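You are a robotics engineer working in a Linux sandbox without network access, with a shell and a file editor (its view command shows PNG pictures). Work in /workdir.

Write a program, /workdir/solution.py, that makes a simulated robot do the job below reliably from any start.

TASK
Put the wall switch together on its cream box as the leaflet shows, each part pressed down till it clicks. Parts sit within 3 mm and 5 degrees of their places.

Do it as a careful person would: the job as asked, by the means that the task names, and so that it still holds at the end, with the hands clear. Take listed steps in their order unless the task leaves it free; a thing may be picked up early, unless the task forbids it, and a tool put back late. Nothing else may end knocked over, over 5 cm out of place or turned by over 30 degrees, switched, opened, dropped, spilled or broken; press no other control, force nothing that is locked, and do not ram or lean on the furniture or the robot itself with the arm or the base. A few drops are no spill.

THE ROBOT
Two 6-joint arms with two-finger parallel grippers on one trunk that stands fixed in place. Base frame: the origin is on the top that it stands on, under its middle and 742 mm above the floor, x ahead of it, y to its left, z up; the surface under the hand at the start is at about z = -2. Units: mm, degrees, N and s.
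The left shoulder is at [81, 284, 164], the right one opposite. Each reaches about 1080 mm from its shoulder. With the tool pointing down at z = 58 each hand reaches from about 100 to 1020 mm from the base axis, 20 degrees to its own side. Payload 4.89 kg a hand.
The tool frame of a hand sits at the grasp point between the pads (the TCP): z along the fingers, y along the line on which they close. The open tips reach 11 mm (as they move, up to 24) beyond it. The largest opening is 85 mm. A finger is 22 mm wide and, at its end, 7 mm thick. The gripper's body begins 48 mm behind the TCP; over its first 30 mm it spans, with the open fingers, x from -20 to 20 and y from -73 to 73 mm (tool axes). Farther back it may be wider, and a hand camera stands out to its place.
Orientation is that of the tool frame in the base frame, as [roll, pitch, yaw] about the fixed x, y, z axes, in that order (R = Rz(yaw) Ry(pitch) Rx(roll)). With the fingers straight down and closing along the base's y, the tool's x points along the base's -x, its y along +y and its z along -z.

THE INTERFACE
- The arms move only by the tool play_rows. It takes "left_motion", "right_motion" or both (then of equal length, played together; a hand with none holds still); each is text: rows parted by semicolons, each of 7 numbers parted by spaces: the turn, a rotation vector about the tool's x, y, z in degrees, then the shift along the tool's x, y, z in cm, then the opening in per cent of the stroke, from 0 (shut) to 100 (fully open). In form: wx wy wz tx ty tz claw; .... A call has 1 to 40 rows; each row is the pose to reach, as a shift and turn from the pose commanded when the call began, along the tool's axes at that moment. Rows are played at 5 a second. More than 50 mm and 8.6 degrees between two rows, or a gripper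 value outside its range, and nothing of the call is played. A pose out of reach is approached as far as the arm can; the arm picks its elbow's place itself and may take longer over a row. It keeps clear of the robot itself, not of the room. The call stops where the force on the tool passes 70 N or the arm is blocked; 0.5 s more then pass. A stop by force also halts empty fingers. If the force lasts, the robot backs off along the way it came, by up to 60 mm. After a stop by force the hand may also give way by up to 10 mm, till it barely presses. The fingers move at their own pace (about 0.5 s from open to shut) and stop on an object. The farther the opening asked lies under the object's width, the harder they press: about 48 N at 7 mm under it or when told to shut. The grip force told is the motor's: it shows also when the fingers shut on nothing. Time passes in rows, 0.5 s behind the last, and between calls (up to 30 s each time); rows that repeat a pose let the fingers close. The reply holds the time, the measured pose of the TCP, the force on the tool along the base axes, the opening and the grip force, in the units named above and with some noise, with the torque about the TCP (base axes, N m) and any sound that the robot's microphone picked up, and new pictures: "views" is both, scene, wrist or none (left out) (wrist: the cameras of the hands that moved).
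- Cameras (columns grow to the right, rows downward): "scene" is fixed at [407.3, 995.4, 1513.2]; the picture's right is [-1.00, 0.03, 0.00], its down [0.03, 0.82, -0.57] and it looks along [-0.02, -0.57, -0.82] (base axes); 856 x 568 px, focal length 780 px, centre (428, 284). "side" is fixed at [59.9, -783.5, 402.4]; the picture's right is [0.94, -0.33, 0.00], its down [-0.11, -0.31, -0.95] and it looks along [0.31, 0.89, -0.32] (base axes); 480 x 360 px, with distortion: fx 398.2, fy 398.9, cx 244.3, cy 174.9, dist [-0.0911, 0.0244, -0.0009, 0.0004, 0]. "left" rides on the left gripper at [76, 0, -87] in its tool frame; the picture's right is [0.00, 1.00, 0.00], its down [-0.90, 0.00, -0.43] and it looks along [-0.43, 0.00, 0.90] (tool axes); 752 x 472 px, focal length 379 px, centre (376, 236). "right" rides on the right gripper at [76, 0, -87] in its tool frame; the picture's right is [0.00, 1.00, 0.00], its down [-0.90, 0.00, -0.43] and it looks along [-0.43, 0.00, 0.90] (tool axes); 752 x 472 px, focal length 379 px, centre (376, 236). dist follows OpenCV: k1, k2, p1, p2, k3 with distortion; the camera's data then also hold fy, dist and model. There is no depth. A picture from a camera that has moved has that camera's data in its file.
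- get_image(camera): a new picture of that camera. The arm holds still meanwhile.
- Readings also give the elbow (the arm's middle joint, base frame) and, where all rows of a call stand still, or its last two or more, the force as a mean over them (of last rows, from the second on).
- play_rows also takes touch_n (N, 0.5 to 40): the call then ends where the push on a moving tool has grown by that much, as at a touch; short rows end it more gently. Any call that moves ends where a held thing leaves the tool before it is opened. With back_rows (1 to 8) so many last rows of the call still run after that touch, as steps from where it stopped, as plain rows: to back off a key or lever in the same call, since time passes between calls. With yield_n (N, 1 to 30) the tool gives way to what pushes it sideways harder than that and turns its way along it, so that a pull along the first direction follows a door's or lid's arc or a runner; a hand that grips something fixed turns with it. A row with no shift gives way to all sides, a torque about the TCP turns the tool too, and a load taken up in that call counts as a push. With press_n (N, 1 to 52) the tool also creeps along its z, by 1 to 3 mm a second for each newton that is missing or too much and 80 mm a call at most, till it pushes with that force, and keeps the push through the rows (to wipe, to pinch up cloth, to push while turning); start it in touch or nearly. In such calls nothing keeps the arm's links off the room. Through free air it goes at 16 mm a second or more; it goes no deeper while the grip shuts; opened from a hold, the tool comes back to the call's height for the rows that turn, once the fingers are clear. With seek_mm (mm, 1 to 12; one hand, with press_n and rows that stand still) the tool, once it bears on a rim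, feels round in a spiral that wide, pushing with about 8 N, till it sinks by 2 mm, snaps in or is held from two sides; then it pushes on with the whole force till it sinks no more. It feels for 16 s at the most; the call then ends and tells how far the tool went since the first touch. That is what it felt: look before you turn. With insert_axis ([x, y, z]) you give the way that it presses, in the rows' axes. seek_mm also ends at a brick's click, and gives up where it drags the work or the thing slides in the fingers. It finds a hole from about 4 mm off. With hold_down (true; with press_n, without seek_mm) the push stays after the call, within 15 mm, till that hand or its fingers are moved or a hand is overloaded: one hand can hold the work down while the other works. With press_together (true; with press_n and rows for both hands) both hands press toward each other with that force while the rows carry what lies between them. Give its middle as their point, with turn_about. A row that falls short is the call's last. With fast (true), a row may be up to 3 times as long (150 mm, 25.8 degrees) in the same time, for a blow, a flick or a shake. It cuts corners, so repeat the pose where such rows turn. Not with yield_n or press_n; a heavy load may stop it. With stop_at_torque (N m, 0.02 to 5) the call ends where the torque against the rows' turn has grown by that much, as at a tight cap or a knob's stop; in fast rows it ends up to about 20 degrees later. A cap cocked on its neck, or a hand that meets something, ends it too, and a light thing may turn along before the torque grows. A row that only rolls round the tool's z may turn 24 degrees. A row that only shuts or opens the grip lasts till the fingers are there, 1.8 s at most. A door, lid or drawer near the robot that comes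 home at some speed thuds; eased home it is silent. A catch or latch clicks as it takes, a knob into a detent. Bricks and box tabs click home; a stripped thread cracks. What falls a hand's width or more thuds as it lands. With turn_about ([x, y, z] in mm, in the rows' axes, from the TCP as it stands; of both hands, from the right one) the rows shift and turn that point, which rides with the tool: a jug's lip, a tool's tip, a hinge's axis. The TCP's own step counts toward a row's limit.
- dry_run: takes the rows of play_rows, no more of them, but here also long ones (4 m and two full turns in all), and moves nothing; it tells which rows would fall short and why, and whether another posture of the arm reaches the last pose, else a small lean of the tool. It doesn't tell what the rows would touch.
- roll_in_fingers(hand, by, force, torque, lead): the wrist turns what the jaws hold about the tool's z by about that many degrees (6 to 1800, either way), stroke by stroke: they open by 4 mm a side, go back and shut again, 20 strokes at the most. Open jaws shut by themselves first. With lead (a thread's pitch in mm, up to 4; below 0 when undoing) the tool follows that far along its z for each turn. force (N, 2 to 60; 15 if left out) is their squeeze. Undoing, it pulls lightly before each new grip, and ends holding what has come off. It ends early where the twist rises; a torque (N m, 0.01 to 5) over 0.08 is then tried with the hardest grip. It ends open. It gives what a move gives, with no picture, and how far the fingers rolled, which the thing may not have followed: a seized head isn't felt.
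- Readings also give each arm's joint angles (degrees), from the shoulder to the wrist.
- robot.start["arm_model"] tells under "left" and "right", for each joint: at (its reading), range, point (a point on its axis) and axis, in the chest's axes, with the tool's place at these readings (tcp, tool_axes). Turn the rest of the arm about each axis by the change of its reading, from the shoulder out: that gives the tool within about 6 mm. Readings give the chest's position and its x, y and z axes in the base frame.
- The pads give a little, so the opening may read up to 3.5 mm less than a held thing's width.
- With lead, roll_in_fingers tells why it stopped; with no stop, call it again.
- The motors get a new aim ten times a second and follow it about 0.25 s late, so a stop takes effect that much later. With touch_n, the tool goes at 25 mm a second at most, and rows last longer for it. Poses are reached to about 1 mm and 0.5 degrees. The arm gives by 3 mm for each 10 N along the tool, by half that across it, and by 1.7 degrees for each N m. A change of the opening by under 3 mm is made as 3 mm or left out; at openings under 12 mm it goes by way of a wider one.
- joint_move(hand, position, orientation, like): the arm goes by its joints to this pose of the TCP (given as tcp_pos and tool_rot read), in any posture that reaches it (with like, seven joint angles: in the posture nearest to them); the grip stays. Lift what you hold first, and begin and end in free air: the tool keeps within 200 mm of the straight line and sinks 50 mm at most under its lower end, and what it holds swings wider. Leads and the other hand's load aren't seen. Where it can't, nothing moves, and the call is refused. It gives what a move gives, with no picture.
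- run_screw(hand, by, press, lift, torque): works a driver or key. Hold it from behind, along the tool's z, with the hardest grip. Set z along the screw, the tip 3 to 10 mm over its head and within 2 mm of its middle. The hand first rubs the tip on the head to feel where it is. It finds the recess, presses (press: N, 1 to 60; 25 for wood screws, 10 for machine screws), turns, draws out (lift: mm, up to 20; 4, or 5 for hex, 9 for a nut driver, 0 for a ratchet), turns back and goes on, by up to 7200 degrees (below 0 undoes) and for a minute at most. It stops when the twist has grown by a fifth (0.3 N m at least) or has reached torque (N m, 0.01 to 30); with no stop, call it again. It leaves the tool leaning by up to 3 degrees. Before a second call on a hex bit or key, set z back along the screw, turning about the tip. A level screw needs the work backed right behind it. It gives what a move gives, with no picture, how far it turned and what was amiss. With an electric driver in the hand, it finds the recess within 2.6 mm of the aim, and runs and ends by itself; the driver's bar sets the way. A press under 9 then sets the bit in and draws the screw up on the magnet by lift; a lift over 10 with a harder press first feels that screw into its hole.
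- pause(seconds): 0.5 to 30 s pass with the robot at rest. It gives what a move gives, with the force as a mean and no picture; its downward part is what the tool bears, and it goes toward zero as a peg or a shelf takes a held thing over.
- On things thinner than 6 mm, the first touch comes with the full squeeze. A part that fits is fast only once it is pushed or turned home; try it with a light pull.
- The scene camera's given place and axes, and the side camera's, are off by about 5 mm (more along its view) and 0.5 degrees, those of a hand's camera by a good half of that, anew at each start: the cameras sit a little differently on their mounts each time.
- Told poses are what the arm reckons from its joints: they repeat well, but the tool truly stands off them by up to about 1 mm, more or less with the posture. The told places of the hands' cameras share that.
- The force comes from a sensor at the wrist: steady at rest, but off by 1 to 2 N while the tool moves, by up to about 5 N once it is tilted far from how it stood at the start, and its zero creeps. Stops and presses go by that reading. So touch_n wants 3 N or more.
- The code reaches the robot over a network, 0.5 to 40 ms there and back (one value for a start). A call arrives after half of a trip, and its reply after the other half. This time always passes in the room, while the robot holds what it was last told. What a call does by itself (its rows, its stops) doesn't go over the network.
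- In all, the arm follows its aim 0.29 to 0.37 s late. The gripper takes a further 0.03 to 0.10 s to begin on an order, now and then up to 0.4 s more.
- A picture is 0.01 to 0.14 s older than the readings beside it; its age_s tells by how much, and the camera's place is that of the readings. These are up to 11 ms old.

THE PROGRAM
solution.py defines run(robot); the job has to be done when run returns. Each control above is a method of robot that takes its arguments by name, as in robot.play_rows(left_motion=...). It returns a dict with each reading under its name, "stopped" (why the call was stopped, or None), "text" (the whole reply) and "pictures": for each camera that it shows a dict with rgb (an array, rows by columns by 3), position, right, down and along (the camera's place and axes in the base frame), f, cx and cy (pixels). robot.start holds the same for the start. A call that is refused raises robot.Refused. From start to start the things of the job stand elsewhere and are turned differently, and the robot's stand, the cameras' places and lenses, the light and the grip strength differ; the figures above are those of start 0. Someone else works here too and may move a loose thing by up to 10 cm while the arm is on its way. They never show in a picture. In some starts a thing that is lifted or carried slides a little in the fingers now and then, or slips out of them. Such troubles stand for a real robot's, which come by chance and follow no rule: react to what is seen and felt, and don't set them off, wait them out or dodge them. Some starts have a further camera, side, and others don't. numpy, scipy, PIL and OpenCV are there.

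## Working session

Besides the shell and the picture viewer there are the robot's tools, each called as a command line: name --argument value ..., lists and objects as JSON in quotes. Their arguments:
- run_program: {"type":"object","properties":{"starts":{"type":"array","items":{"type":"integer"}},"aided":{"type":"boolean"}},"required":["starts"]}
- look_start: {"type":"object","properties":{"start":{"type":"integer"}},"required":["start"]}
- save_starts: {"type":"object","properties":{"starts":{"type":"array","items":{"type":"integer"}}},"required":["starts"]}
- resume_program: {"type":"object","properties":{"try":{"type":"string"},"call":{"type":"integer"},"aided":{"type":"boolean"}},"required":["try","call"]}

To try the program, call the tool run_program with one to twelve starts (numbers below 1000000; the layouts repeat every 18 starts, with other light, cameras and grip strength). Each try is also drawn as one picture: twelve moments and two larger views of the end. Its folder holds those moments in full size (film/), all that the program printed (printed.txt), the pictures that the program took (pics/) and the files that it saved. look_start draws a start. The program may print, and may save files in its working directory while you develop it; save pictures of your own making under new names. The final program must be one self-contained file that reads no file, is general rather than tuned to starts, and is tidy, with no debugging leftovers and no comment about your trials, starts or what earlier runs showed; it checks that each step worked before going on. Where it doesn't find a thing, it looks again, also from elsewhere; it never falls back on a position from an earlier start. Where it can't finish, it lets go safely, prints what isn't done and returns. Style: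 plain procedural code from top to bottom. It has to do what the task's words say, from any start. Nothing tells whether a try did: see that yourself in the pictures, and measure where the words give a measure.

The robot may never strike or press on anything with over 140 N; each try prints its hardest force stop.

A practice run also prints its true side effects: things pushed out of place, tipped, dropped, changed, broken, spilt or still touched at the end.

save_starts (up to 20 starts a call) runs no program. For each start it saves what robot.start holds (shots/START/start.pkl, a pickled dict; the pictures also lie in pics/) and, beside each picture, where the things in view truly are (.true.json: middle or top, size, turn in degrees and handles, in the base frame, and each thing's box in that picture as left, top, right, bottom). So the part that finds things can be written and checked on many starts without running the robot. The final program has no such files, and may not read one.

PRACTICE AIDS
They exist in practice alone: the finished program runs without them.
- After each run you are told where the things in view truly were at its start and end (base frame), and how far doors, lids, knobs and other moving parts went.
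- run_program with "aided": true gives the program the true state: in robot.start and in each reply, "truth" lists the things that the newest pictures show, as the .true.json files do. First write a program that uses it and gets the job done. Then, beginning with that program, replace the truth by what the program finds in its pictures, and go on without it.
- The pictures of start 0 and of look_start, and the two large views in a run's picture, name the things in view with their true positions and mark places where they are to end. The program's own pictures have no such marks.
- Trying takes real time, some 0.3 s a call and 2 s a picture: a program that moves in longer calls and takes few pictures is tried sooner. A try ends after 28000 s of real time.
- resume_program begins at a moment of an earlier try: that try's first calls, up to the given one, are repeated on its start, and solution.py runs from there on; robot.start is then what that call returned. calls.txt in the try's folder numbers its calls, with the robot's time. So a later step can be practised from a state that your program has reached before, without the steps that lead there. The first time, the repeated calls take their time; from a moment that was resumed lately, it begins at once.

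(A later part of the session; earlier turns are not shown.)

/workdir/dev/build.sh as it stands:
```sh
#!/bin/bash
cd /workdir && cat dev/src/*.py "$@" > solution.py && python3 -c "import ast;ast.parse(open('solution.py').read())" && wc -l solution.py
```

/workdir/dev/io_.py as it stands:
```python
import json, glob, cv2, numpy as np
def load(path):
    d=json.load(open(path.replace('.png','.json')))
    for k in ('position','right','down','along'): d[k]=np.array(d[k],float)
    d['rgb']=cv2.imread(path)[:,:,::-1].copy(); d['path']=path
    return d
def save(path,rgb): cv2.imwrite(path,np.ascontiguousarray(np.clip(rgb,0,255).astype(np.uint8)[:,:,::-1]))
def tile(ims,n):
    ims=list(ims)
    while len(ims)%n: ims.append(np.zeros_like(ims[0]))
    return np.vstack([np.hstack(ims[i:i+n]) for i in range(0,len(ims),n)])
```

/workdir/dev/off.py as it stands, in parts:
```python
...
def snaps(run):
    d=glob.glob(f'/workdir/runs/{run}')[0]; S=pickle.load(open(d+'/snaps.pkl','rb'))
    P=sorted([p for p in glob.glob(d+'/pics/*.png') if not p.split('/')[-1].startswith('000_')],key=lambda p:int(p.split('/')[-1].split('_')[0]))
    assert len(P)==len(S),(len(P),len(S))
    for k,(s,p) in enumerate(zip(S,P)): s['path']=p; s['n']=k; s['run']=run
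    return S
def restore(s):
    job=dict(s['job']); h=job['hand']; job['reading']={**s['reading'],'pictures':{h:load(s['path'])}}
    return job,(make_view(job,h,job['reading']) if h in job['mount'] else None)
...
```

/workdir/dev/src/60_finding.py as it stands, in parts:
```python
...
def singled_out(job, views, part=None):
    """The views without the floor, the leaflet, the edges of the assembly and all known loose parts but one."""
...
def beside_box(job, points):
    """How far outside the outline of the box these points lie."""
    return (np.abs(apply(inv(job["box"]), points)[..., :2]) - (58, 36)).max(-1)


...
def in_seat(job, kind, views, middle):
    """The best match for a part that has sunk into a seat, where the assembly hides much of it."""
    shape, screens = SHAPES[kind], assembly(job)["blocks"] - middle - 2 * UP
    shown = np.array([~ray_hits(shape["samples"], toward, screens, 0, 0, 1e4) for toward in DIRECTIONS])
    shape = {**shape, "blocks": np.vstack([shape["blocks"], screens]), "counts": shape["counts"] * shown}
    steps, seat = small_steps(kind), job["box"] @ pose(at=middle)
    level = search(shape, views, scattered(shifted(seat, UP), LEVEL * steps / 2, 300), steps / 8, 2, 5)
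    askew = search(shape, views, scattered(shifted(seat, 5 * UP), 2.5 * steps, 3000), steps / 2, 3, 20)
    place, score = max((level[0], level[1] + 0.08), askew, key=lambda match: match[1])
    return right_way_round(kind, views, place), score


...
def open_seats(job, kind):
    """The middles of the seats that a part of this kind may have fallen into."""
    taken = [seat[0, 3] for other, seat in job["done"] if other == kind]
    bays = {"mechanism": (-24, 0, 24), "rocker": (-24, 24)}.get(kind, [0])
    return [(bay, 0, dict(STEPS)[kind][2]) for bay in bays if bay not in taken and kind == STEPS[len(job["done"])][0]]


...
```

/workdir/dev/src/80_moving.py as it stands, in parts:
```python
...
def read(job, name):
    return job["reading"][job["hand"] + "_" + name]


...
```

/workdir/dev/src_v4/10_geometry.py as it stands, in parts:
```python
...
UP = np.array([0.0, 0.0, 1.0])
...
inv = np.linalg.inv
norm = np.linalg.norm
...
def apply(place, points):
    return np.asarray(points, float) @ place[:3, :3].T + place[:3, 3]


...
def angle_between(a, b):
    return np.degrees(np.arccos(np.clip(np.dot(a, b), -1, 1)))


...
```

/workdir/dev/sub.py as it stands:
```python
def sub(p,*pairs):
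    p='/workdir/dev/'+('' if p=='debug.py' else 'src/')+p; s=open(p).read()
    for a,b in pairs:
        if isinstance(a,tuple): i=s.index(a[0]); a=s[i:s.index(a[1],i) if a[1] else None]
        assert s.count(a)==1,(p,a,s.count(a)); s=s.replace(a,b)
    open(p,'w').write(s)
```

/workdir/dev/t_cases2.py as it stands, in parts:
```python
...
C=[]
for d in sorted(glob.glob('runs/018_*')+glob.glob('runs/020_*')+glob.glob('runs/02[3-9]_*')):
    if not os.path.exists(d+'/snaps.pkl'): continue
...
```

```bash
cd /workdir && export OMP_NUM_THREADS=1; python dev/t_cases2.py; cat > dev/t_seat2.py <<'EOF'
exec(open('/workdir/dev/off.py').read())
np.set_printoptions(precision=0)
C=pickle.load(open('dev/cases2.pkl','rb')); sel=sys.argv[1].split(','); _s=search; got=[]
def search(*a,**k):
    got.append(_s(*a,**k)); return got[-1]
for kind in sel:
  N=[]
  for run,kk,k,L in C:
    if kind!=kk: continue
    S=snaps(run); J=[restore(S[n]) for n in (k,k+1)]; job=J[-1][0]; V=[v for _,v in J]
    job['loose']=[p for p in job['loose'] if beside_box(job,p['place'][:3,3])>25 or p['kind']!=kind]
    own=singled_out(job,V); seats=open_seats(job,kind)
    if not L: N.append(round(float(max(in_seat(job,kind,own,m)[1] for m in seats)),2)); continue
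    t=apply(inv(job['box']),L[0][:3]); m=min(seats,key=lambda m:norm(t-m)); in_seat(job,kind,own,m)
    f=lambda m:'%.2f e%.0f t%.0f'%(m[1],norm(m[0][:3,3]-L[0][:3]),angle_between(m[0][:3,2],UP))
    if norm(t-m)<14: print(run[1:3],run[9:],kind[:3],k,t-m,'t',L[0][3],'|',f(got[-2]),'|',f(got[-1]),flush=True)
  print(kind,'phantoms',sorted(N)[::-1][:5])
EOF
python dev/t_seat2.py cover,frame,rocker > /tmp/o1 & python dev/t_seat2.py mechanism,outlet > /tmp/o2; wait; cat /tmp/o1 /tmp/o2 | sed -E 's/ +/ /g; s/\. / /g'
```

```text
20 29 cov 117 [0 0 2.] t 0 | 0.51 e1 t0 | 0.56 e7 t4
20 36 cov 100 [-1 -0 -0.] t 0 | 0.55 e2 t1 | 0.55 e2 t1
20 36 cov 103 [-1 -0 -0.] t 0 | 0.56 e2 t0 | 0.59 e3 t2
20 38 cov 97 [-1 -1 1.] t 0 | 0.56 e1 t0 | 0.60 e5 t9
20 38 cov 102 [-1 0 1.] t 0 | 0.48 e1 t0 | 0.57 e4 t7
20 38 cov 105 [-1 0 1.] t 0 | 0.60 e1 t0 | 0.60 e1 t0
20 40 cov 137 [ 0 -0 1.] t 0 | 0.45 e1 t1 | 0.56 e2 t4
20 40 cov 140 [ 0 -0 1.] t 0 | 0.44 e3 t1 | 0.52 e5 t5
23 38 cov 108 [ 0 -0 1.] t 0 | 0.45 e2 t1 | 0.54 e5 t6
23 38 cov 111 [ 0 -0 1.] t 0 | 0.57 e1 t0 | 0.56 e2 t1
23 42 cov 121 [-0 -0 1.] t 0 | 0.56 e0 t1 | 0.62 e5 t2
23 63 cov 119 [-0 1 1.] t 0 | 0.64 e1 t1 | 0.63 e1 t1
23 63 cov 122 [-0 1 1.] t 0 | 0.52 e2 t1 | 0.63 e2 t5
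cover phantoms []
18 38 fra 9 [ 0 -1 2.] t 0 | 0.68 e1 t0 | 0.67 e1 t1
20 36 fra 9 [-3 -1 8.] t 8 | 0.38 e6 t1 | 0.65 e1 t9
20 37 fra 9 [1 0 1.] t 0 | 0.67 e1 t0 | 0.66 e1 t0
20 39 fra 9 [-1 -0 2.] t 0 | 0.72 e1 t1 | 0.72 e1 t1
23 38 fra 15 [ 1 -1 1.] t 0 | 0.76 e1 t0 | 0.76 e1 t0
23 42 fra 20 [ 1 -0 2.] t 0 | 0.71 e1 t0 | 0.71 e1 t0
23 49 fra 15 [-1 -0 1.] t 0 | 0.73 e1 t1 | 0.72 e1 t0
23 63 fra 15 [-0 -1 2.] t 0 | 0.73 e1 t1 | 0.72 e1 t0
frame phantoms [0.22, 0.21, 0.21, 0.21, 0.21]
18 29 roc 85 [ 4 -8 6.] t 36 | 0.30 e10 t0 | 0.61 e1 t31
18 29 roc 87 [ 4 -8 6.] t 36 | 0.26 e8 t3 | 0.69 e1 t36
18 29 roc 165 [-0 -1 5.] t 14 | 0.39 e3 t2 | 0.65 e1 t15
18 38 roc 127 [ 1 -1 6.] t 10 | 0.42 e3 t1 | 0.59 e1 t11
18 38 roc 129 [ 1 -1 6.] t 10 | 0.55 e4 t1 | 0.61 e2 t14
20 29 roc 61 [ 0 -1 6.] t 12 | 0.49 e4 t2 | 0.62 e1 t12
20 38 roc 87 [-1 -0 4.] t 5 | 0.53 e2 t2 | 0.64 e2 t7
23 38 roc 70 [0 0 5.] t 16 | 0.55 e3 t4 | 0.68 e2 t16
23 38 roc 97 [-1 1 4.] t 13 | 0.60 e3 t3 | 0.70 e1 t13
23 42 roc 93 [1 2 6.] t 17 | 0.52 e4 t4 | 0.66 e1 t18
23 42 roc 110 [-0 1 4.] t 11 | 0.58 e3 t4 | 0.70 e0 t12
23 49 roc 87 [ 3 -2 8.] t 90 | 0.16 e8 t1 | 0.20 e6 t16
23 49 roc 89 [ 3 -2 8.] t 90 | 0.19 e9 t3 | 0.25 e5 t22
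23 49 roc 98 [ 2 10 8.] t 90 | 0.11 e11 t1 | 0.28 e18 t4
23 49 roc 106 [ 2 10 8.] t 90 | 0.07 e12 t0 | 0.15 e19 t22
23 63 roc 94 [-0 -0 5.] t 12 | 0.53 e3 t2 | 0.64 e1 t15
23 63 roc 105 [-1 -1 6.] t 16 | 0.55 e5 t2 | 0.63 e1 t16
rocker phantoms [0.34, 0.32, 0.3, 0.3, 0.29]
18 36 mec 42 [ 1 -1 7.] t 15 | 0.30 e5 t2 | 0.52 e2 t14
18 36 mec 44 [ 1 -1 7.] t 15 | 0.33 e4 t1 | 0.54 e2 t16
18 36 mec 137 [ 0 -1 0.] t 0 | 0.47 e0 t2 | 0.46 e0 t3
18 37 mec 43 [-1 1 6.] t 15 | 0.32 e7 t3 | 0.56 e1 t13
18 37 mec 45 [-1 1 6.] t 15 | 0.43 e5 t1 | 0.58 e1 t15
20 29 mec 19 [1 0 7.] t 15 | 0.27 e5 t2 | 0.51 e1 t16
20 37 mec 49 [ 1 -0 -1.] t 0 | 0.51 e1 t2 | 0.49 e7 t24
23 38 mec 25 [-0 -0 6.] t 15 | 0.45 e5 t3 | 0.59 e1 t15
23 38 mec 42 [-0 -1 -1.] t 0 | 0.45 e1 t3 | 0.44 e7 t20
23 42 mec 47 [-1 0 7.] t 15 | 0.33 e7 t2 | 0.53 e1 t16
23 49 mec 31 [-0 -0 0.] t 0 | 0.43 e1 t2 | 0.42 e1 t2
23 49 mec 47 [-0 -0 0.] t 0 | 0.48 e1 t2 | 0.47 e0 t2
23 63 mec 39 [ 0 -0 1.] t 0 | 0.59 e1 t3 | 0.58 e1 t2
23 63 mec 43 [0 1 7.] t 15 | 0.27 e6 t2 | 0.48 e1 t14
mechanism phantoms [0.34, 0.33, 0.29, 0.27, 0.26]
18 40 out 59 [0 0 7.] t 15 | 0.35 e6 t1 | 0.65 e1 t14
18 40 out 61 [0 0 7.] t 15 | 0.44 e6 t2 | 0.67 e1 t14
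20 36 out 62 [ 0 0 -0.] t 0 | 0.59 e1 t0 | 0.57 e2 t2
23 38 out 59 [ 1 -0 -1.] t 0 | 0.70 e2 t2 | 0.70 e2 t2
23 42 out 78 [ 1 -1 0.] t 0 | 0.70 e2 t1 | 0.70 e2 t1
23 63 out 60 [ 0 -0 1.] t 0 | 0.71 e1 t2 | 0.71 e1 t2
outlet phantoms [0.27, 0.22, 0.21, 0.21, 0.18]Traceback (most recent call last):
  File "/workdir/dev/t_cases2.py", line 6, in <module>
    run=d.split('/')[-1]; S=snaps(run); k=0; seen=set()
                            ~~~~~^^^^^
  File "<string>", line 27, in snaps
AssertionError: (11, 10)
```

```bash
cd /workdir && cat > /tmp/e.py <<'EOF'
exec(open('/workdir/dev/sub.py').read())
sub('60_finding.py',
('''    place, score = max((level[0], level[1] + 0.08), askew, key=lambda match: match[1])
''','''    allowance = {"rocker": 0.04, "cover": 0.13}.get(kind, 0.08)  # a flush part's edges merge with its neighbours'
    place, score = max((level[0], level[1] + allowance), askew, key=lambda match: match[1])
'''))
EOF
python /tmp/e.py; sed -i "s/glob.glob('runs\/02\[3-9\]_\*')/glob.glob('runs\/02[35-9]_*')/" dev/t_cases2.py; cat dev/t_find.py; export OMP_NUM_THREADS=1; python dev/t_find.py 0 1 2 3 4 5 6 7 8 > /tmp/o1 2>&1 & python dev/t_find.py 9 10 11 12 13 14 15 16 17 > /tmp/o2 2>&1; wait; cat /tmp/o1 /tmp/o2 | cut -c1-200
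```

```text
exec(open('/workdir/dev/off.py').read())
R=pickle.load(open('dev/survcal.pkl','rb')); SC=pickle.load(open('dev/scenes.pkl','rb'))
_l=locate; LOG=[]
def locate(job,kind,*a):
    r=_l(job,kind,*a); LOG.append((kind,*r)); return r
for s in map(int,sys.argv[1:]):
    t0=time.time(); sc=SC[s]; job={'mount':{h:R[s,h][0] for h in HANDS},'colours':{h:R[s,h][1] for h in HANDS},'box':sc['box'],'board':sc['board'],'leaflet':sc['leaflet'],'bench':sc['board'][2,3]-8,'done':[],'loose':[],'lenience':0}
    V=[make_view(job,d['hand'],fake_reading(d)) for d in surv.pics(s)]; T=surv.truth(s); msg=f'{s}: '; LOG.clear()
    review(job,V)
    for kind,p,sc in LOG:
        o=min([o for o in T if o['name']==NAME[kind]],key=lambda o:norm(p[:3,3]-o['centre'])); e=norm(p[:3,3]-o['centre']); tl=angle_between(p[:3,2],UP)-o['tilt']
        msg+=f"{kind[0]}{100*sc:.0f}"+(f"({e:.0f}/{tl:.0f}!!) " if e>3.5 or abs(tl)>8 else ' ')
    print(msg,round(time.time()-t0),flush=True)
0: c77 f72 o67 m65 m63 r70 r60  21
1: c82 f73 o70 m67 m62 r76 r76  32
2: c75 f67 o72 m70 m69 r79 r77  21
3: c74 f69 o73(4/0!!) m68 m57 r74(4/0!!) r74  19
4: c76 f75 o73 m73 m72 r79 r77  21
5: c80 f77 o75 m75 m73 r78 r78  20
6: c85 f78 o73 m74 m73 r72 r72  30
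7: c83 f69 o69 m66 m61 r75 r68  21
8: c80 f65 o73 m70 m69 r76 r71  30
9: c80 f70 o64 m59 m59 r79 r78  28
10: c77 f68 o73 m70 m71 r78 r67  23
11: c79 f73 o65 m71 m65 r71 r69  21
12: c79 f71 o71 m73 m72 r63 r63  20
13: c80 f75 o67 m68 m63 r74 r66  21
14: c82 f73 o73 m75 m65 r79 r67  29
15: c80 f71 o75 m69 m62 r76 r65  30
16: c82 f68 o73 m75 m69 r76 r75  21
17: c77 f69 o73 m63 m60 r76 r72  23
```

```bash
cd /workdir && dev/build.sh && awk 'length>120{print FILENAME": "FNR}' solution.py; python -m pyflakes solution.py 2>&1 | head; wc solution.py; rm -rf dev/src_v5; cp -r dev/src dev/src_v5
```

```text
1538 solution.py
python3.13: No module named pyflakes
 1538 10169 76920 solution.py
```

run_program --starts '[69,70,71,72,73,74,75,76,77,78,79,80]'

```text
start 69: the program ran to its end; ended at 645 s after 340 calls; force stops 1, the hardest at 70 N; side effects: none; picture: runs/026_start69/film.png
truly, at the start (base frame, mm): support frame middle [309.0, 339.0, 16.0], turned -110.0 degrees; switch mechanism middle [267.0, 235.0, 24.0], turned -98.0 degrees; switch mechanism middle [306.0, 132.0, 19.0], turned -177.0 degrees; slim outlet insert middle [224.0, 152.0, 19.0], turned 95.0 degrees; rocker key middle [211.0, -65.0, 14.0], turned -101.0 degrees; rocker key middle [255.0, -132.0, 14.0], turned 135.0 degrees; cover plate middle [230.0, -259.0, 16.0], turned -156.0 degrees; wall switch leaflet middle [507.0, 31.0, 132.0], turned -99.0 degrees; surface box middle [250.0, 45.0, 26.0], turned -101.0 degrees
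truly, at the end (base frame, mm): support frame middle [251.0, 45.0, 39.0], turned -101.0 degrees; switch mechanism middle [255.0, 69.0, 38.0], turned -101.0 degrees; switch mechanism middle [247.0, 22.0, 38.0], turned 80.0 degrees; slim outlet insert middle [251.0, 45.0, 41.0], turned -101.0 degrees; rocker key middle [247.0, 22.0, 56.0], turned -101.0 degrees; rocker key middle [256.0, 69.0, 55.0], turned 79.0 degrees; cover plate middle [251.0, 45.0, 51.0], turned -100.0 degrees; surface box middle [251.0, 45.0, 26.0], turned -101.0 degrees; wall switch board middle [250.0, 45.0, 9.0], turned -101.0 degrees; wall switch leaflet middle [507.0, 31.0, 132.0], turned -99.0 degrees
The frame clicked into place.
The mechanism clicked into place.
Trying again: the mechanism is not in the fingers
Trying again: the mechanism is not in the fingers
The mechanism clicked into place.
The outlet clicked into place.
The rocker clicked into place.
The rocker clicked into place.
The cover clicked into place.

start 70: the program ran to its end; ended at 802 s after 402 calls; force stops 0; side effects: none; picture: runs/026_start70/film.png
truly, at the start (base frame, mm): support frame middle [122.0, 220.0, 12.0], turned 114.0 degrees; switch mechanism middle [178.0, 123.0, 15.0], turned 15.0 degrees; switch mechanism middle [40.0, 211.0, 13.0], turned -167.0 degrees; slim outlet insert middle [208.0, 43.0, 13.0], turned 13.0 degrees; rocker key middle [94.0, 51.0, 10.0], turned 13.0 degrees; rocker key middle [219.0, -454.0, 7.0], turned 3.0 degrees; cover plate middle [317.0, -416.0, 10.0], turned -24.0 degrees; wall switch leaflet middle [407.0, 3.0, 128.0], turned -90.0 degrees
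truly, at the end (base frame, mm): support frame middle [178.0, -100.0, 35.0], turned 103.0 degrees; switch mechanism middle [183.0, -123.0, 34.0], turned 103.0 degrees; switch mechanism middle [172.0, -76.0, 34.0], turned 103.0 degrees; slim outlet insert middle [178.0, -100.0, 37.0], turned -77.0 degrees; rocker key middle [172.0, -77.0, 53.0], turned -77.0 degrees; rocker key middle [183.0, -123.0, 52.0], turned 103.0 degrees; cover plate middle [178.0, -100.0, 47.0], turned -77.0 degrees; surface box middle [178.0, -100.0, 22.0], turned -77.0 degrees; wall switch board middle [177.0, -99.0, 5.0], turned -77.0 degrees; wall switch leaflet middle [407.0, 3.0, 128.0], turned -90.0 degrees
The frame clicked into place.
The mechanism clicked into place.
The mechanism clicked into place.
The outlet clicked into place.
The rocker clicked into place.
The rocker clicked into place.
The cover clicked into place.

start 71: the program ran to its end; ended at 594 s after 337 calls; force stops 1, the hardest at 90 N; side effects: none; picture: runs/026_start71/film.png
truly, at the start (base frame, mm): support frame middle [137.0, 214.0, 10.0], turned 60.0 degrees; switch mechanism middle [117.0, 85.0, 13.0], turned -105.0 degrees; switch mechanism middle [167.0, 19.0, 18.0], turned -79.0 degrees; slim outlet insert middle [232.0, 134.0, 9.0], turned 13.0 degrees; rocker key middle [240.0, 43.0, 7.0], turned 96.0 degrees; rocker key middle [285.0, -233.0, 8.0], turned -105.0 degrees; cover plate middle [293.0, -445.0, 9.0], turned 26.0 degrees; wall switch leaflet middle [464.0, -145.0, 126.0], turned -71.0 degrees
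truly, at the end (base frame, mm): support frame middle [218.0, -119.0, 33.0], turned -77.0 degrees; switch mechanism middle [224.0, -142.0, 32.0], turned 103.0 degrees; switch mechanism middle [213.0, -96.0, 32.0], turned -77.0 degrees; slim outlet insert middle [218.0, -119.0, 35.0], turned -77.0 degrees; rocker key middle [213.0, -95.0, 49.0], turned -77.0 degrees; rocker key middle [223.0, -142.0, 49.0], turned -77.0 degrees; cover plate middle [218.0, -119.0, 44.0], turned 103.0 degrees; surface box middle [218.0, -119.0, 20.0], turned -77.0 degrees; wall switch board middle [217.0, -120.0, 3.0], turned -77.0 degrees; wall switch leaflet middle [464.0, -145.0, 126.0], turned -71.0 degrees
The frame clicked into place.
The mechanism clicked into place.
The mechanism clicked into place.
The outlet clicked into place.
The rocker clicked into place.
The rocker clicked into place.
The cover clicked into place.

start 72: the program ran to its end; ended at 627 s after 359 calls; force stops 0; side effects: none; picture: runs/026_start72/film.png
truly, at the start (base frame, mm): support frame middle [296.0, 321.0, 16.0], turned -21.0 degrees; switch mechanism middle [339.0, 81.0, 11.0], turned 1.0 degrees; switch mechanism middle [302.0, 221.0, 19.0], turned -75.0 degrees; slim outlet insert middle [197.0, 208.0, 18.0], turned 176.0 degrees; rocker key middle [288.0, -65.0, 14.0], turned 112.0 degrees; rocker key middle [214.0, -103.0, 14.0], turned -94.0 degrees; cover plate middle [260.0, -251.0, 16.0], turned 14.0 degrees; wall switch leaflet middle [500.0, 81.0, 132.0], turned -87.0 degrees; surface box middle [245.0, 65.0, 26.0], turned -94.0 degrees; wall switch board middle [245.0, 65.0, 9.0], turned -94.0 degrees
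truly, at the end (base frame, mm): support frame middle [246.0, 65.0, 39.0], turned -94.0 degrees; switch mechanism middle [248.0, 89.0, 38.0], turned 86.0 degrees; switch mechanism middle [244.0, 41.0, 38.0], turned -94.0 degrees; slim outlet insert middle [246.0, 65.0, 42.0], turned -94.0 degrees; rocker key middle [248.0, 89.0, 56.0], turned 86.0 degrees; rocker key middle [244.0, 41.0, 56.0], turned -94.0 degrees; cover plate middle [246.0, 65.0, 51.0], turned -94.0 degrees; surface box middle [246.0, 65.0, 26.0], turned -94.0 degrees; wall switch board middle [245.0, 65.0, 9.0], turned -94.0 degrees; wall switch leaflet middle [500.0, 81.0, 132.0], turned -87.0 degrees
The frame clicked into place.
The mechanism clicked into place.
The mechanism clicked into place.
The outlet clicked into place.
The rocker clicked into place.
The rocker clicked into place.
The cover clicked into place.

start 73: the program ran to its end; ended at 820 s after 435 calls; force stops 0; side effects: none; picture: runs/026_start73/film.png
truly, at the start (base frame, mm): support frame middle [212.0, 291.0, 9.0], turned -57.0 degrees; switch mechanism middle [227.0, 71.0, 12.0], turned -99.0 degrees; switch mechanism middle [273.0, 170.0, 8.0], turned 17.0 degrees; slim outlet insert middle [172.0, 60.0, 12.0], turned 136.0 degrees; rocker key middle [227.0, -389.0, 4.0], turned 43.0 degrees; rocker key middle [285.0, -145.0, 8.0], turned 103.0 degrees; cover plate middle [334.0, -315.0, 7.0], turned 12.0 degrees; wall switch leaflet middle [470.0, 43.0, 126.0], turned -94.0 degrees
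truly, at the end (base frame, mm): support frame middle [231.0, -30.0, 32.0], turned -82.0 degrees; switch mechanism middle [234.0, -54.0, 31.0], turned -82.0 degrees; switch mechanism middle [227.0, -6.0, 31.0], turned -82.0 degrees; slim outlet insert middle [231.0, -30.0, 35.0], turned -82.0 degrees; rocker key middle [234.0, -54.0, 49.0], turned 98.0 degrees; rocker key middle [228.0, -6.0, 49.0], turned 98.0 degrees; cover plate middle [231.0, -30.0, 44.0], turned 97.0 degrees; surface box middle [231.0, -30.0, 19.0], turned -82.0 degrees; wall switch board middle [230.0, -30.0, 2.0], turned -82.0 degrees; wall switch leaflet middle [470.0, 43.0, 126.0], turned -94.0 degrees
The frame clicked into place.
The mechanism clicked into place.
The mechanism clicked into place.
The outlet clicked into place.
The rocker clicked into place.
Trying again: the rocker is not in the fingers
The rocker clicked into place.
The cover clicked into place.

start 74: the program ran to its end; ended at 561 s after 322 calls; force stops 0; side effects: none; picture: runs/026_start74/film.png
truly, at the start (base frame, mm): support frame middle [158.0, 223.0, 12.0], turned -72.0 degrees; switch mechanism middle [246.0, 152.0, 11.0], turned 5.0 degrees; switch mechanism middle [235.0, 87.0, 15.0], turned -88.0 degrees; slim outlet insert middle [160.0, 123.0, 15.0], turned 155.0 degrees; rocker key middle [277.0, -196.0, 11.0], turned 65.0 degrees; rocker key middle [297.0, -251.0, 11.0], turned -117.0 degrees; cover plate middle [292.0, -367.0, 17.0], turned -83.0 degrees; wall switch leaflet middle [444.0, -91.0, 129.0], turned -80.0 degrees; surface box middle [221.0, -84.0, 22.0], turned -78.0 degrees; wall switch board middle [221.0, -84.0, 5.0], turned -78.0 degrees
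truly, at the end (base frame, mm): support frame middle [222.0, -83.0, 35.0], turned -78.0 degrees; switch mechanism middle [227.0, -107.0, 35.0], turned -78.0 degrees; switch mechanism middle [217.0, -60.0, 35.0], turned -78.0 degrees; slim outlet insert middle [222.0, -83.0, 38.0], turned -78.0 degrees; rocker key middle [217.0, -60.0, 53.0], turned 102.0 degrees; rocker key middle [227.0, -107.0, 53.0], turned -78.0 degrees; cover plate middle [222.0, -83.0, 47.0], turned -78.0 degrees; surface box middle [222.0, -83.0, 22.0], turned -78.0 degrees; wall switch board middle [221.0, -84.0, 5.0], turned -78.0 degrees; wall switch leaflet middle [444.0, -91.0, 129.0], turned -80.0 degrees
The frame clicked into place.
The mechanism clicked into place.
The mechanism clicked into place.
The outlet clicked into place.
The rocker clicked into place.
The rocker clicked into place.
The cover clicked into place.

start 75: the program ran to its end; ended at 717 s after 414 calls; force stops 0; side effects: none; picture: runs/026_start75/film.png
truly, at the start (base frame, mm): support frame middle [246.0, 349.0, 13.0], turned -100.0 degrees; switch mechanism middle [310.0, 338.0, 16.0], turned 58.0 degrees; switch mechanism middle [308.0, 276.0, 12.0], turned -10.0 degrees; slim outlet insert middle [238.0, -62.0, 16.0], turned -28.0 degrees; rocker key middle [188.0, 215.0, 11.0], turned 27.0 degrees; rocker key middle [276.0, 191.0, 11.0], turned -68.0 degrees; cover plate middle [146.0, -254.0, 13.0], turned 170.0 degrees; wall switch leaflet middle [439.0, -36.0, 129.0], turned -98.0 degrees; surface box middle [209.0, 69.0, 23.0], turned -100.0 degrees; wall switch board middle [209.0, 69.0, 6.0], turned -100.0 degrees
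truly, at the end (base frame, mm): support frame middle [210.0, 69.0, 36.0], turned -100.0 degrees; switch mechanism middle [206.0, 46.0, 35.0], turned 81.0 degrees; switch mechanism middle [214.0, 93.0, 35.0], turned 80.0 degrees; slim outlet insert middle [210.0, 69.0, 38.0], turned -100.0 degrees; rocker key middle [206.0, 46.0, 53.0], turned -99.0 degrees; rocker key middle [214.0, 93.0, 52.0], turned -100.0 degrees; cover plate middle [210.0, 69.0, 47.0], turned -99.0 degrees; surface box middle [210.0, 69.0, 23.0], turned -100.0 degrees; wall switch board middle [209.0, 69.0, 6.0], turned -100.0 degrees; wall switch leaflet middle [439.0, -36.0, 129.0], turned -98.0 degrees
The frame clicked into place.
Trying again: the mechanism is not in the fingers
The mechanism clicked into place.
The mechanism clicked into place.
The outlet clicked into place.
The rocker clicked into place.
The rocker clicked into place.
The cover clicked into place.

start 76: the program ran to its end; ended at 589 s after 329 calls; force stops 0; side effects: none; picture: runs/026_start76/film.png
truly, at the start (base frame, mm): support frame middle [308.0, 334.0, 5.0], turned 167.0 degrees; switch mechanism middle [210.0, 307.0, 11.0], turned 179.0 degrees; switch mechanism middle [307.0, 122.0, 7.0], turned -5.0 degrees; slim outlet insert middle [309.0, 7.0, 3.0], turned -21.0 degrees; rocker key middle [247.0, -114.0, 7.0], turned 19.0 degrees; rocker key middle [249.0, 127.0, 7.0], turned 12.0 degrees; cover plate middle [187.0, -315.0, 11.0], turned 174.0 degrees; wall switch leaflet middle [461.0, -67.0, 125.0], turned -89.0 degrees
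truly, at the end (base frame, mm): support frame middle [223.0, -4.0, 31.0], turned 85.0 degrees; switch mechanism middle [221.0, -28.0, 30.0], turned -95.0 degrees; switch mechanism middle [225.0, 20.0, 30.0], turned 85.0 degrees; slim outlet insert middle [223.0, -4.0, 34.0], turned -95.0 degrees; rocker key middle [221.0, -28.0, 48.0], turned -95.0 degrees; rocker key middle [225.0, 20.0, 48.0], turned -95.0 degrees; cover plate middle [223.0, -4.0, 43.0], turned -95.0 degrees; surface box middle [223.0, -4.0, 18.0], turned -95.0 degrees; wall switch board middle [222.0, -4.0, 1.0], turned -95.0 degrees; wall switch leaflet middle [461.0, -67.0, 125.0], turned -89.0 degrees
The frame clicked into place.
The mechanism clicked into place.
The mechanism clicked into place.
The outlet clicked into place.
The rocker clicked into place.
The rocker clicked into place.
The cover clicked into place.

start 77: the program ran to its end; ended at 659 s after 367 calls; force stops 0; side effects: none; picture: runs/026_start77/film.png
truly, at the start (base frame, mm): support frame middle [230.0, 364.0, 10.0], turned -175.0 degrees; switch mechanism middle [169.0, 131.0, 15.0], turned 18.0 degrees; switch mechanism middle [287.0, 151.0, 12.0], turned 0.0 degrees; slim outlet insert middle [185.0, 273.0, 15.0], turned 59.0 degrees; rocker key middle [284.0, -194.0, 3.0], turned -178.0 degrees; rocker key middle [261.0, -119.0, 11.0], turned 123.0 degrees; cover plate middle [264.0, -289.0, 11.0], turned -164.0 degrees; wall switch leaflet middle [463.0, 36.0, 129.0], turned -91.0 degrees
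truly, at the end (base frame, mm): support frame middle [217.0, 29.0, 35.0], turned 90.0 degrees; switch mechanism middle [216.0, 53.0, 35.0], turned 90.0 degrees; slim outlet insert middle [217.0, 29.0, 38.0], turned -89.0 degrees; rocker key middle [216.0, 53.0, 52.0], turned -89.0 degrees; rocker key middle [217.0, 5.0, 53.0], turned 90.0 degrees; cover plate middle [217.0, 29.0, 47.0], turned -89.0 degrees; surface box middle [217.0, 29.0, 22.0], turned -90.0 degrees; wall switch board middle [216.0, 29.0, 5.0], turned -90.0 degrees; wall switch leaflet middle [463.0, 36.0, 129.0], turned -91.0 degrees
The frame clicked into place.
The mechanism clicked into place.
The mechanism clicked into place.
The outlet clicked into place.
The rocker clicked into place.
The rocker clicked into place.
The cover clicked into place.

start 78: the program ran to its end; ended at 590 s after 332 calls; force stops 0; side effects: none; picture: runs/026_start78/film.png
truly, at the start (base frame, mm): support frame middle [270.0, 323.0, 11.0], turned 60.0 degrees; switch mechanism middle [308.0, 212.0, 12.0], turned 1.0 degrees; switch mechanism middle [174.0, 241.0, 13.0], turned -179.0 degrees; slim outlet insert middle [313.0, 58.0, 12.0], turned 1.0 degrees; rocker key middle [238.0, -173.0, 11.0], turned 67.0 degrees; rocker key middle [317.0, -163.0, 3.0], turned 0.0 degrees; cover plate middle [297.0, -351.0, 12.0], turned 40.0 degrees; wall switch leaflet middle [476.0, 9.0, 129.0], turned -89.0 degrees; surface box middle [245.0, -31.0, 23.0], turned -89.0 degrees
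truly, at the end (base frame, mm): support frame middle [246.0, -30.0, 36.0], turned -88.0 degrees; switch mechanism middle [245.0, -6.0, 35.0], turned -88.0 degrees; switch mechanism middle [247.0, -54.0, 35.0], turned 92.0 degrees; slim outlet insert middle [246.0, -30.0, 38.0], turned -88.0 degrees; rocker key middle [247.0, -54.0, 52.0], turned 92.0 degrees; rocker key middle [246.0, -6.0, 53.0], turned -88.0 degrees; cover plate middle [246.0, -30.0, 47.0], turned 92.0 degrees; surface box middle [246.0, -30.0, 23.0], turned -88.0 degrees; wall switch board middle [245.0, -31.0, 6.0], turned -89.0 degrees; wall switch leaflet middle [476.0, 9.0, 129.0], turned -89.0 degrees
The frame clicked into place.
The mechanism clicked into place.
The mechanism clicked into place.
The outlet clicked into place.
The rocker clicked into place.
The rocker clicked into place.
The cover clicked into place.

start 79: the program ran to its end; ended at 647 s after 360 calls; force stops 0; side effects: none; picture: runs/026_start79/film.png
truly, at the start (base frame, mm): support frame middle [280.0, 218.0, 6.0], turned -43.0 degrees; switch mechanism middle [263.0, 118.0, 10.0], turned 66.0 degrees; switch mechanism middle [181.0, 108.0, 10.0], turned 116.0 degrees; slim outlet insert middle [178.0, 271.0, 10.0], turned 55.0 degrees; rocker key middle [208.0, -201.0, 6.0], turned 77.0 degrees; rocker key middle [289.0, -288.0, 0.0], turned 36.0 degrees; cover plate middle [234.0, -411.0, 7.0], turned -136.0 degrees; wall switch leaflet middle [469.0, -124.0, 124.0], turned -73.0 degrees
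truly, at the end (base frame, mm): support frame middle [217.0, -65.0, 31.0], turned -89.0 degrees; switch mechanism middle [217.0, -89.0, 30.0], turned 91.0 degrees; switch mechanism middle [216.0, -41.0, 30.0], turned -89.0 degrees; slim outlet insert middle [217.0, -65.0, 33.0], turned -89.0 degrees; rocker key middle [217.0, -90.0, 48.0], turned 91.0 degrees; rocker key middle [217.0, -41.0, 48.0], turned 91.0 degrees; cover plate middle [217.0, -65.0, 42.0], turned -89.0 degrees; surface box middle [217.0, -65.0, 17.0], turned -89.0 degrees; wall switch board middle [216.0, -64.0, 0.0], turned -89.0 degrees; wall switch leaflet middle [469.0, -124.0, 124.0], turned -73.0 degrees
The frame clicked into place.
The mechanism clicked into place.
The mechanism clicked into place.
The outlet clicked into place.
Trying again: the rocker is no longer where it was
The rocker clicked into place.
The rocker clicked into place.
The cover clicked into place.

start 80: the program ran to its end; ended at 595 s after 333 calls; force stops 0; side effects: none; picture: runs/026_start80/film.png
truly, at the start (base frame, mm): support frame middle [136.0, 149.0, 6.0], turned -77.0 degrees; switch mechanism middle [208.0, 202.0, 5.0], turned 13.0 degrees; switch mechanism middle [166.0, -34.0, 9.0], turned -159.0 degrees; slim outlet insert middle [238.0, 53.0, 6.0], turned 13.0 degrees; rocker key middle [262.0, -206.0, 5.0], turned 83.0 degrees; rocker key middle [229.0, -294.0, 5.0], turned -77.0 degrees; cover plate middle [257.0, -373.0, 8.0], turned 24.0 degrees; wall switch leaflet middle [425.0, -55.0, 123.0], turned -73.0 degrees; red tape gun middle [271.0, -830.0, 19.0], turned 23.0 degrees; surface box middle [209.0, -125.0, 16.0], turned -77.0 degrees; wall switch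 board middle [209.0, -125.0, -1.0], turned -77.0 degrees; brown carton left top flap middle [356.0, -1009.0, -2.0], turned to 0.0 degrees (shut 90.0, open 0.0); brown carton left wall middle [276.0, -1027.0, -2.0], turned to 2.0 degrees (shut 90.0, open 0.0); brown carton left bottom flap middle [195.0, -1045.0, -2.0], turned to 0.0 degrees (shut 90.0, open 0.0); brown carton front top flap middle [368.0, -1042.0, -8.0], turned to 0.0 degrees (shut 90.0, open 0.0); brown carton middle [283.0, -1061.0, -8.0], turned -77.0 degrees
truly, at the end (base frame, mm): support frame middle [210.0, -124.0, 29.0], turned -77.0 degrees; switch mechanism middle [215.0, -147.0, 28.0], turned -77.0 degrees; switch mechanism middle [205.0, -101.0, 28.0], turned -77.0 degrees; slim outlet insert middle [210.0, -124.0, 32.0], turned -77.0 degrees; rocker key middle [205.0, -101.0, 46.0], turned 103.0 degrees; rocker key middle [215.0, -147.0, 46.0], turned -77.0 degrees; cover plate middle [210.0, -124.0, 41.0], turned 103.0 degrees; surface box middle [210.0, -124.0, 16.0], turned -77.0 degrees; wall switch board middle [209.0, -125.0, -1.0], turned -77.0 degrees; wall switch leaflet middle [425.0, -55.0, 123.0], turned -73.0 degrees
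truly, parts that move: brown carton left top flap turns from 90 (shut) to 0 (open) degrees: 0 at the start, 0 to 0 on the way, 0 at the end; brown carton left wall turns from 90 (shut) to 0 (open) degrees: 2 at the start, 2 to 2 on the way, 2 at the end; brown carton left bottom flap turns from 90 (shut) to 0 (open) degrees: 0 at the start, 0 to 0 on the way, 0 at the end; brown carton front top flap turns from 90 (shut) to 0 (open) degrees: 0 at the start, 0 to 0 on the way, 0 at the end
The frame clicked into place.
The mechanism clicked into place.
The mechanism clicked into place.
The outlet clicked into place.
The rocker clicked into place.
The rocker clicked into place.
The cover clicked into place.
```

```bash
cd /workdir; ls runs/026_start71; head -c 600 runs/026_start71/calls.txt; echo; for r in 69 71; do grep -n -i -E "force|stop" runs/026_start$r/calls.txt | cut -c1-200 | head -5; done; cat dev/replay.py
```

```text
calls.txt
film
film.png
pics
printed.txt
solution.py
1 0.9 s play_rows
2 1.8 s play_rows
3 1.8 s dry_run
4 4.8 s play_rows
5 4.9 s dry_run
6 7.5 s play_rows
7 7.6 s dry_run
8 10.0 s play_rows
9 10.0 s dry_run
10 11.7 s play_rows
11 11.7 s get_image
12 11.7 s dry_run
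13 13.4 s play_rows
14 13.4 s get_image
15 13.4 s dry_run
16 15.1 s play_rows
17 15.1 s get_image
18 15.1 s dry_run
19 16.8 s play_rows
20 16.8 s get_image
21 18.1 s dry_run
22 21.1 s play_rows
23 21.2 s dry_run
24 24.2 s play_rows
25 24.2 s get_image
26 24.2 s dry_run
27 25.7 s play_rows
28 25.7 s get_image
29 25.7 s dry_run
30 27.4 s play_rows
31 27.4 s get_image
32 27.4 s dry_run

exec(open('/workdir/dev/off.py').read())
np.set_printoptions(precision=1)
def rebuild(run):
    P=sorted([p for p in glob.glob('runs/%s/pics/*.png'%run) if not p.split('/')[-1].startswith('000_')],key=lambda p:int(p.split('/')[-1].split('_')[0]))
    def pic(k):
        d=load(P[k]); d['hand']='left' if 'left' in P[k] else 'right'; return d
    D=[pic(k) for k in range(10)]; job={'mount':{},'colours':{},'done':[],'loose':[],'lenience':0,'refused':{h:[] for h in HANDS}}
    for h in HANDS:
        L=[d for d in D[:8] if d['hand']==h]; job['mount'][h]=find_mount(L,tool_pose(fake_reading(L[-1]),h))[0]; job['colours'][h]=learn_colours(L)
    view=lambda k:(lambda d:make_view(job,d['hand'],fake_reading(d)))(pic(k))
    globals()['look_at']=lambda *a:[view(8),view(9)]
    V=[view(k) for k in range(8)]; find_fixtures(job,V); review(job,V)
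    return job,view
```

View /workdir/runs/026_start71/film.png

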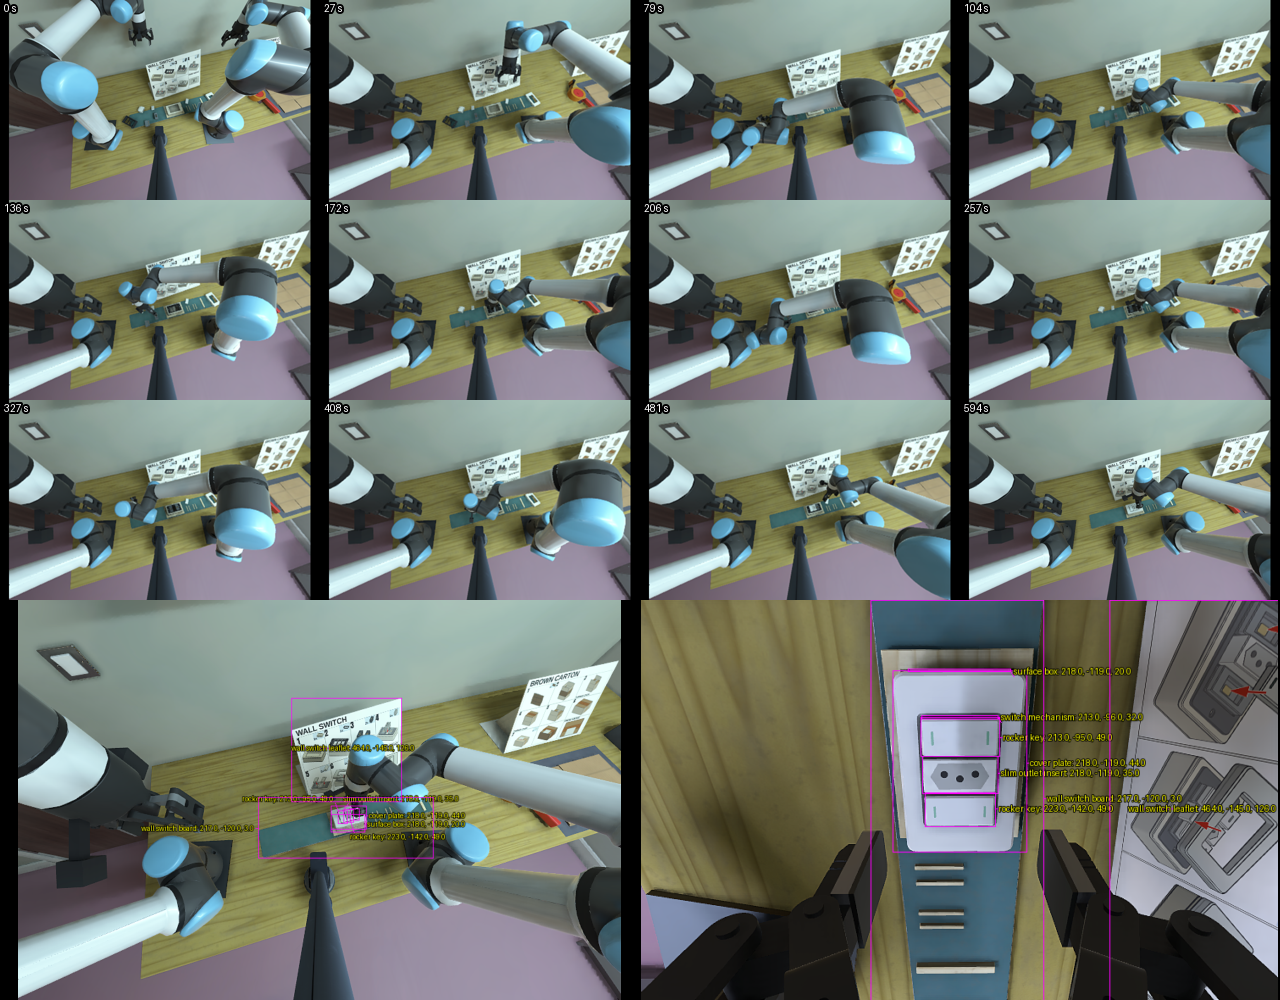

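```bash
cd /workdir && python - <<'EOF'
import re,glob,collections
C=collections.Counter(); ex=collections.defaultdict(list)
for f in sorted(glob.glob('runs/0[12]*/log.txt')):
    if f<'runs/017': continue
    for l in open(f):
        m=re.match(r"\s+([\d.]+) (\S+) [lr] \[.*\] \[.*\] (\[.*\]) [\d.-]+ [\d.-]+ (.*)",l)
        if m and len(m.group(4))>25:
            k=re.sub(r'[\d.]+','#',m.group(4).strip())[-55:]; C[k]+=1; ex[k].append((f[5:16],m.group(1),m.group(2),m.group(3)))
for k,n in C.most_common(): print(n,k,ex[k][:8] if n<30 else '')
EOF
```

```text
738 ow lies on the row's line, as far along as the tool got 
41 m two sides; the commanded pose is now the measured one 
23 ft the tool; the commanded pose is now the measured one [('017_start21', '513.8', 'press_home/press', '[0.0, 0.2, 0.6]'), ('017_start23', '490.0', 'press_home/press', '[-0.1, 1.2, 2.0]'), ('017_start26', '497.6', 'press_home/press', '[-0.2, 0.0, -0.2]'), ('017_start29', '59.6', 'line_up/travel', '[-0.1, 0.3, 0.0]'), ('017_start32', '437.9', 'press_home/press', '[-0.8, -0.1, 1.0]'), ('017_start34', '590.4', 'press_home/press', '[0.0, 0.4, -0.3]'), ('018_start36', '1798.6', 'lay_down/travel', '[-1.1, -0.2, 0.4]'), ('018_start39', '285.1', 'lay_down/feel_to', '[-1.0, 0.5, 0.3]')]
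2 ng outside); the commanded pose is now the measured one [('020_start40', '1117.8', 'find_part/travel', '[2.0, 0.7, 0.8]'), ('020_start40', '1121.5', 'find_part/travel', '[1.7, 0.5, 1.1]')]
1 was blocked; the commanded pose is now the measured one [('020_start40', '1119.6', 'find_part/travel', '[1.7, 0.6, 0.6]')]
```

```bash
cd /workdir && dev/build.sh dev/debug.py
```

```text
1633 solution.py
```

run_program --starts '[69,71]' --aided true

```text
start 69: the program ran to its end; ended at 642 s after 340 calls; force stops 0; side effects: none; picture: runs/027_start69/film.png
truly, at the start (base frame, mm): support frame middle [309.0, 339.0, 16.0], turned -110.0 degrees; switch mechanism middle [267.0, 235.0, 24.0], turned -98.0 degrees; switch mechanism middle [306.0, 132.0, 19.0], turned -177.0 degrees; slim outlet insert middle [224.0, 152.0, 19.0], turned 95.0 degrees; rocker key middle [211.0, -65.0, 14.0], turned -101.0 degrees; rocker key middle [255.0, -132.0, 14.0], turned 135.0 degrees; cover plate middle [230.0, -259.0, 16.0], turned -156.0 degrees; wall switch leaflet middle [507.0, 31.0, 132.0], turned -99.0 degrees; surface box middle [250.0, 45.0, 26.0], turned -101.0 degrees
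truly, at the end (base frame, mm): support frame middle [250.0, 44.0, 39.0], turned -100.0 degrees; switch mechanism middle [254.0, 68.0, 38.0], turned -100.0 degrees; switch mechanism middle [245.0, 20.0, 38.0], turned -100.0 degrees; slim outlet insert middle [250.0, 44.0, 41.0], turned -100.0 degrees; rocker key middle [245.0, 20.0, 56.0], turned -100.0 degrees; rocker key middle [254.0, 67.0, 56.0], turned -100.0 degrees; cover plate middle [250.0, 44.0, 51.0], turned -100.0 degrees; surface box middle [250.0, 44.0, 26.0], turned -100.0 degrees; wall switch board middle [250.0, 45.0, 9.0], turned -101.0 degrees; wall switch leaflet middle [507.0, 31.0, 132.0], turned -99.0 degrees
The frame clicked into place.
The mechanism clicked into place.
Trying again: the mechanism is no longer where it was
The mechanism clicked into place.
The outlet clicked into place.
The rocker clicked into place.
The rocker clicked into place.
The cover clicked into place.
VERDICT 7/7 in place, latched 7 []
clock 642 real 856 cpu 193 calls 275 pics 60

start 71: the program ran to its end; ended at 659 s after 388 calls; force stops 0; side effects: none; picture: runs/027_start71/film.png
truly, at the start (base frame, mm): support frame middle [137.0, 214.0, 10.0], turned 60.0 degrees; switch mechanism middle [117.0, 85.0, 13.0], turned -105.0 degrees; switch mechanism middle [167.0, 19.0, 18.0], turned -79.0 degrees; slim outlet insert middle [232.0, 134.0, 9.0], turned 13.0 degrees; rocker key middle [240.0, 43.0, 7.0], turned 96.0 degrees; rocker key middle [285.0, -233.0, 8.0], turned -105.0 degrees; cover plate middle [293.0, -445.0, 9.0], turned 26.0 degrees; wall switch leaflet middle [464.0, -145.0, 126.0], turned -71.0 degrees
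truly, at the end (base frame, mm): support frame middle [218.0, -119.0, 33.0], turned -77.0 degrees; switch mechanism middle [224.0, -142.0, 32.0], turned 103.0 degrees; switch mechanism middle [213.0, -95.0, 32.0], turned -77.0 degrees; slim outlet insert middle [218.0, -119.0, 35.0], turned -77.0 degrees; rocker key middle [213.0, -95.0, 49.0], turned -77.0 degrees; rocker key middle [224.0, -142.0, 49.0], turned -77.0 degrees; cover plate middle [218.0, -119.0, 44.0], turned 103.0 degrees; surface box middle [218.0, -119.0, 20.0], turned -77.0 degrees; wall switch board middle [218.0, -120.0, 3.0], turned -77.0 degrees; wall switch leaflet middle [464.0, -145.0, 126.0], turned -71.0 degrees
The frame clicked into place.
The mechanism clicked into place.
The mechanism clicked into place.
The outlet clicked into place.
Trying again: the rocker didn't click
The rocker clicked into place.
The rocker clicked into place.
The cover clicked into place.
VERDICT 7/7 in place, latched 7 []
clock 659 real 858 cpu 176 calls 316 pics 58
```

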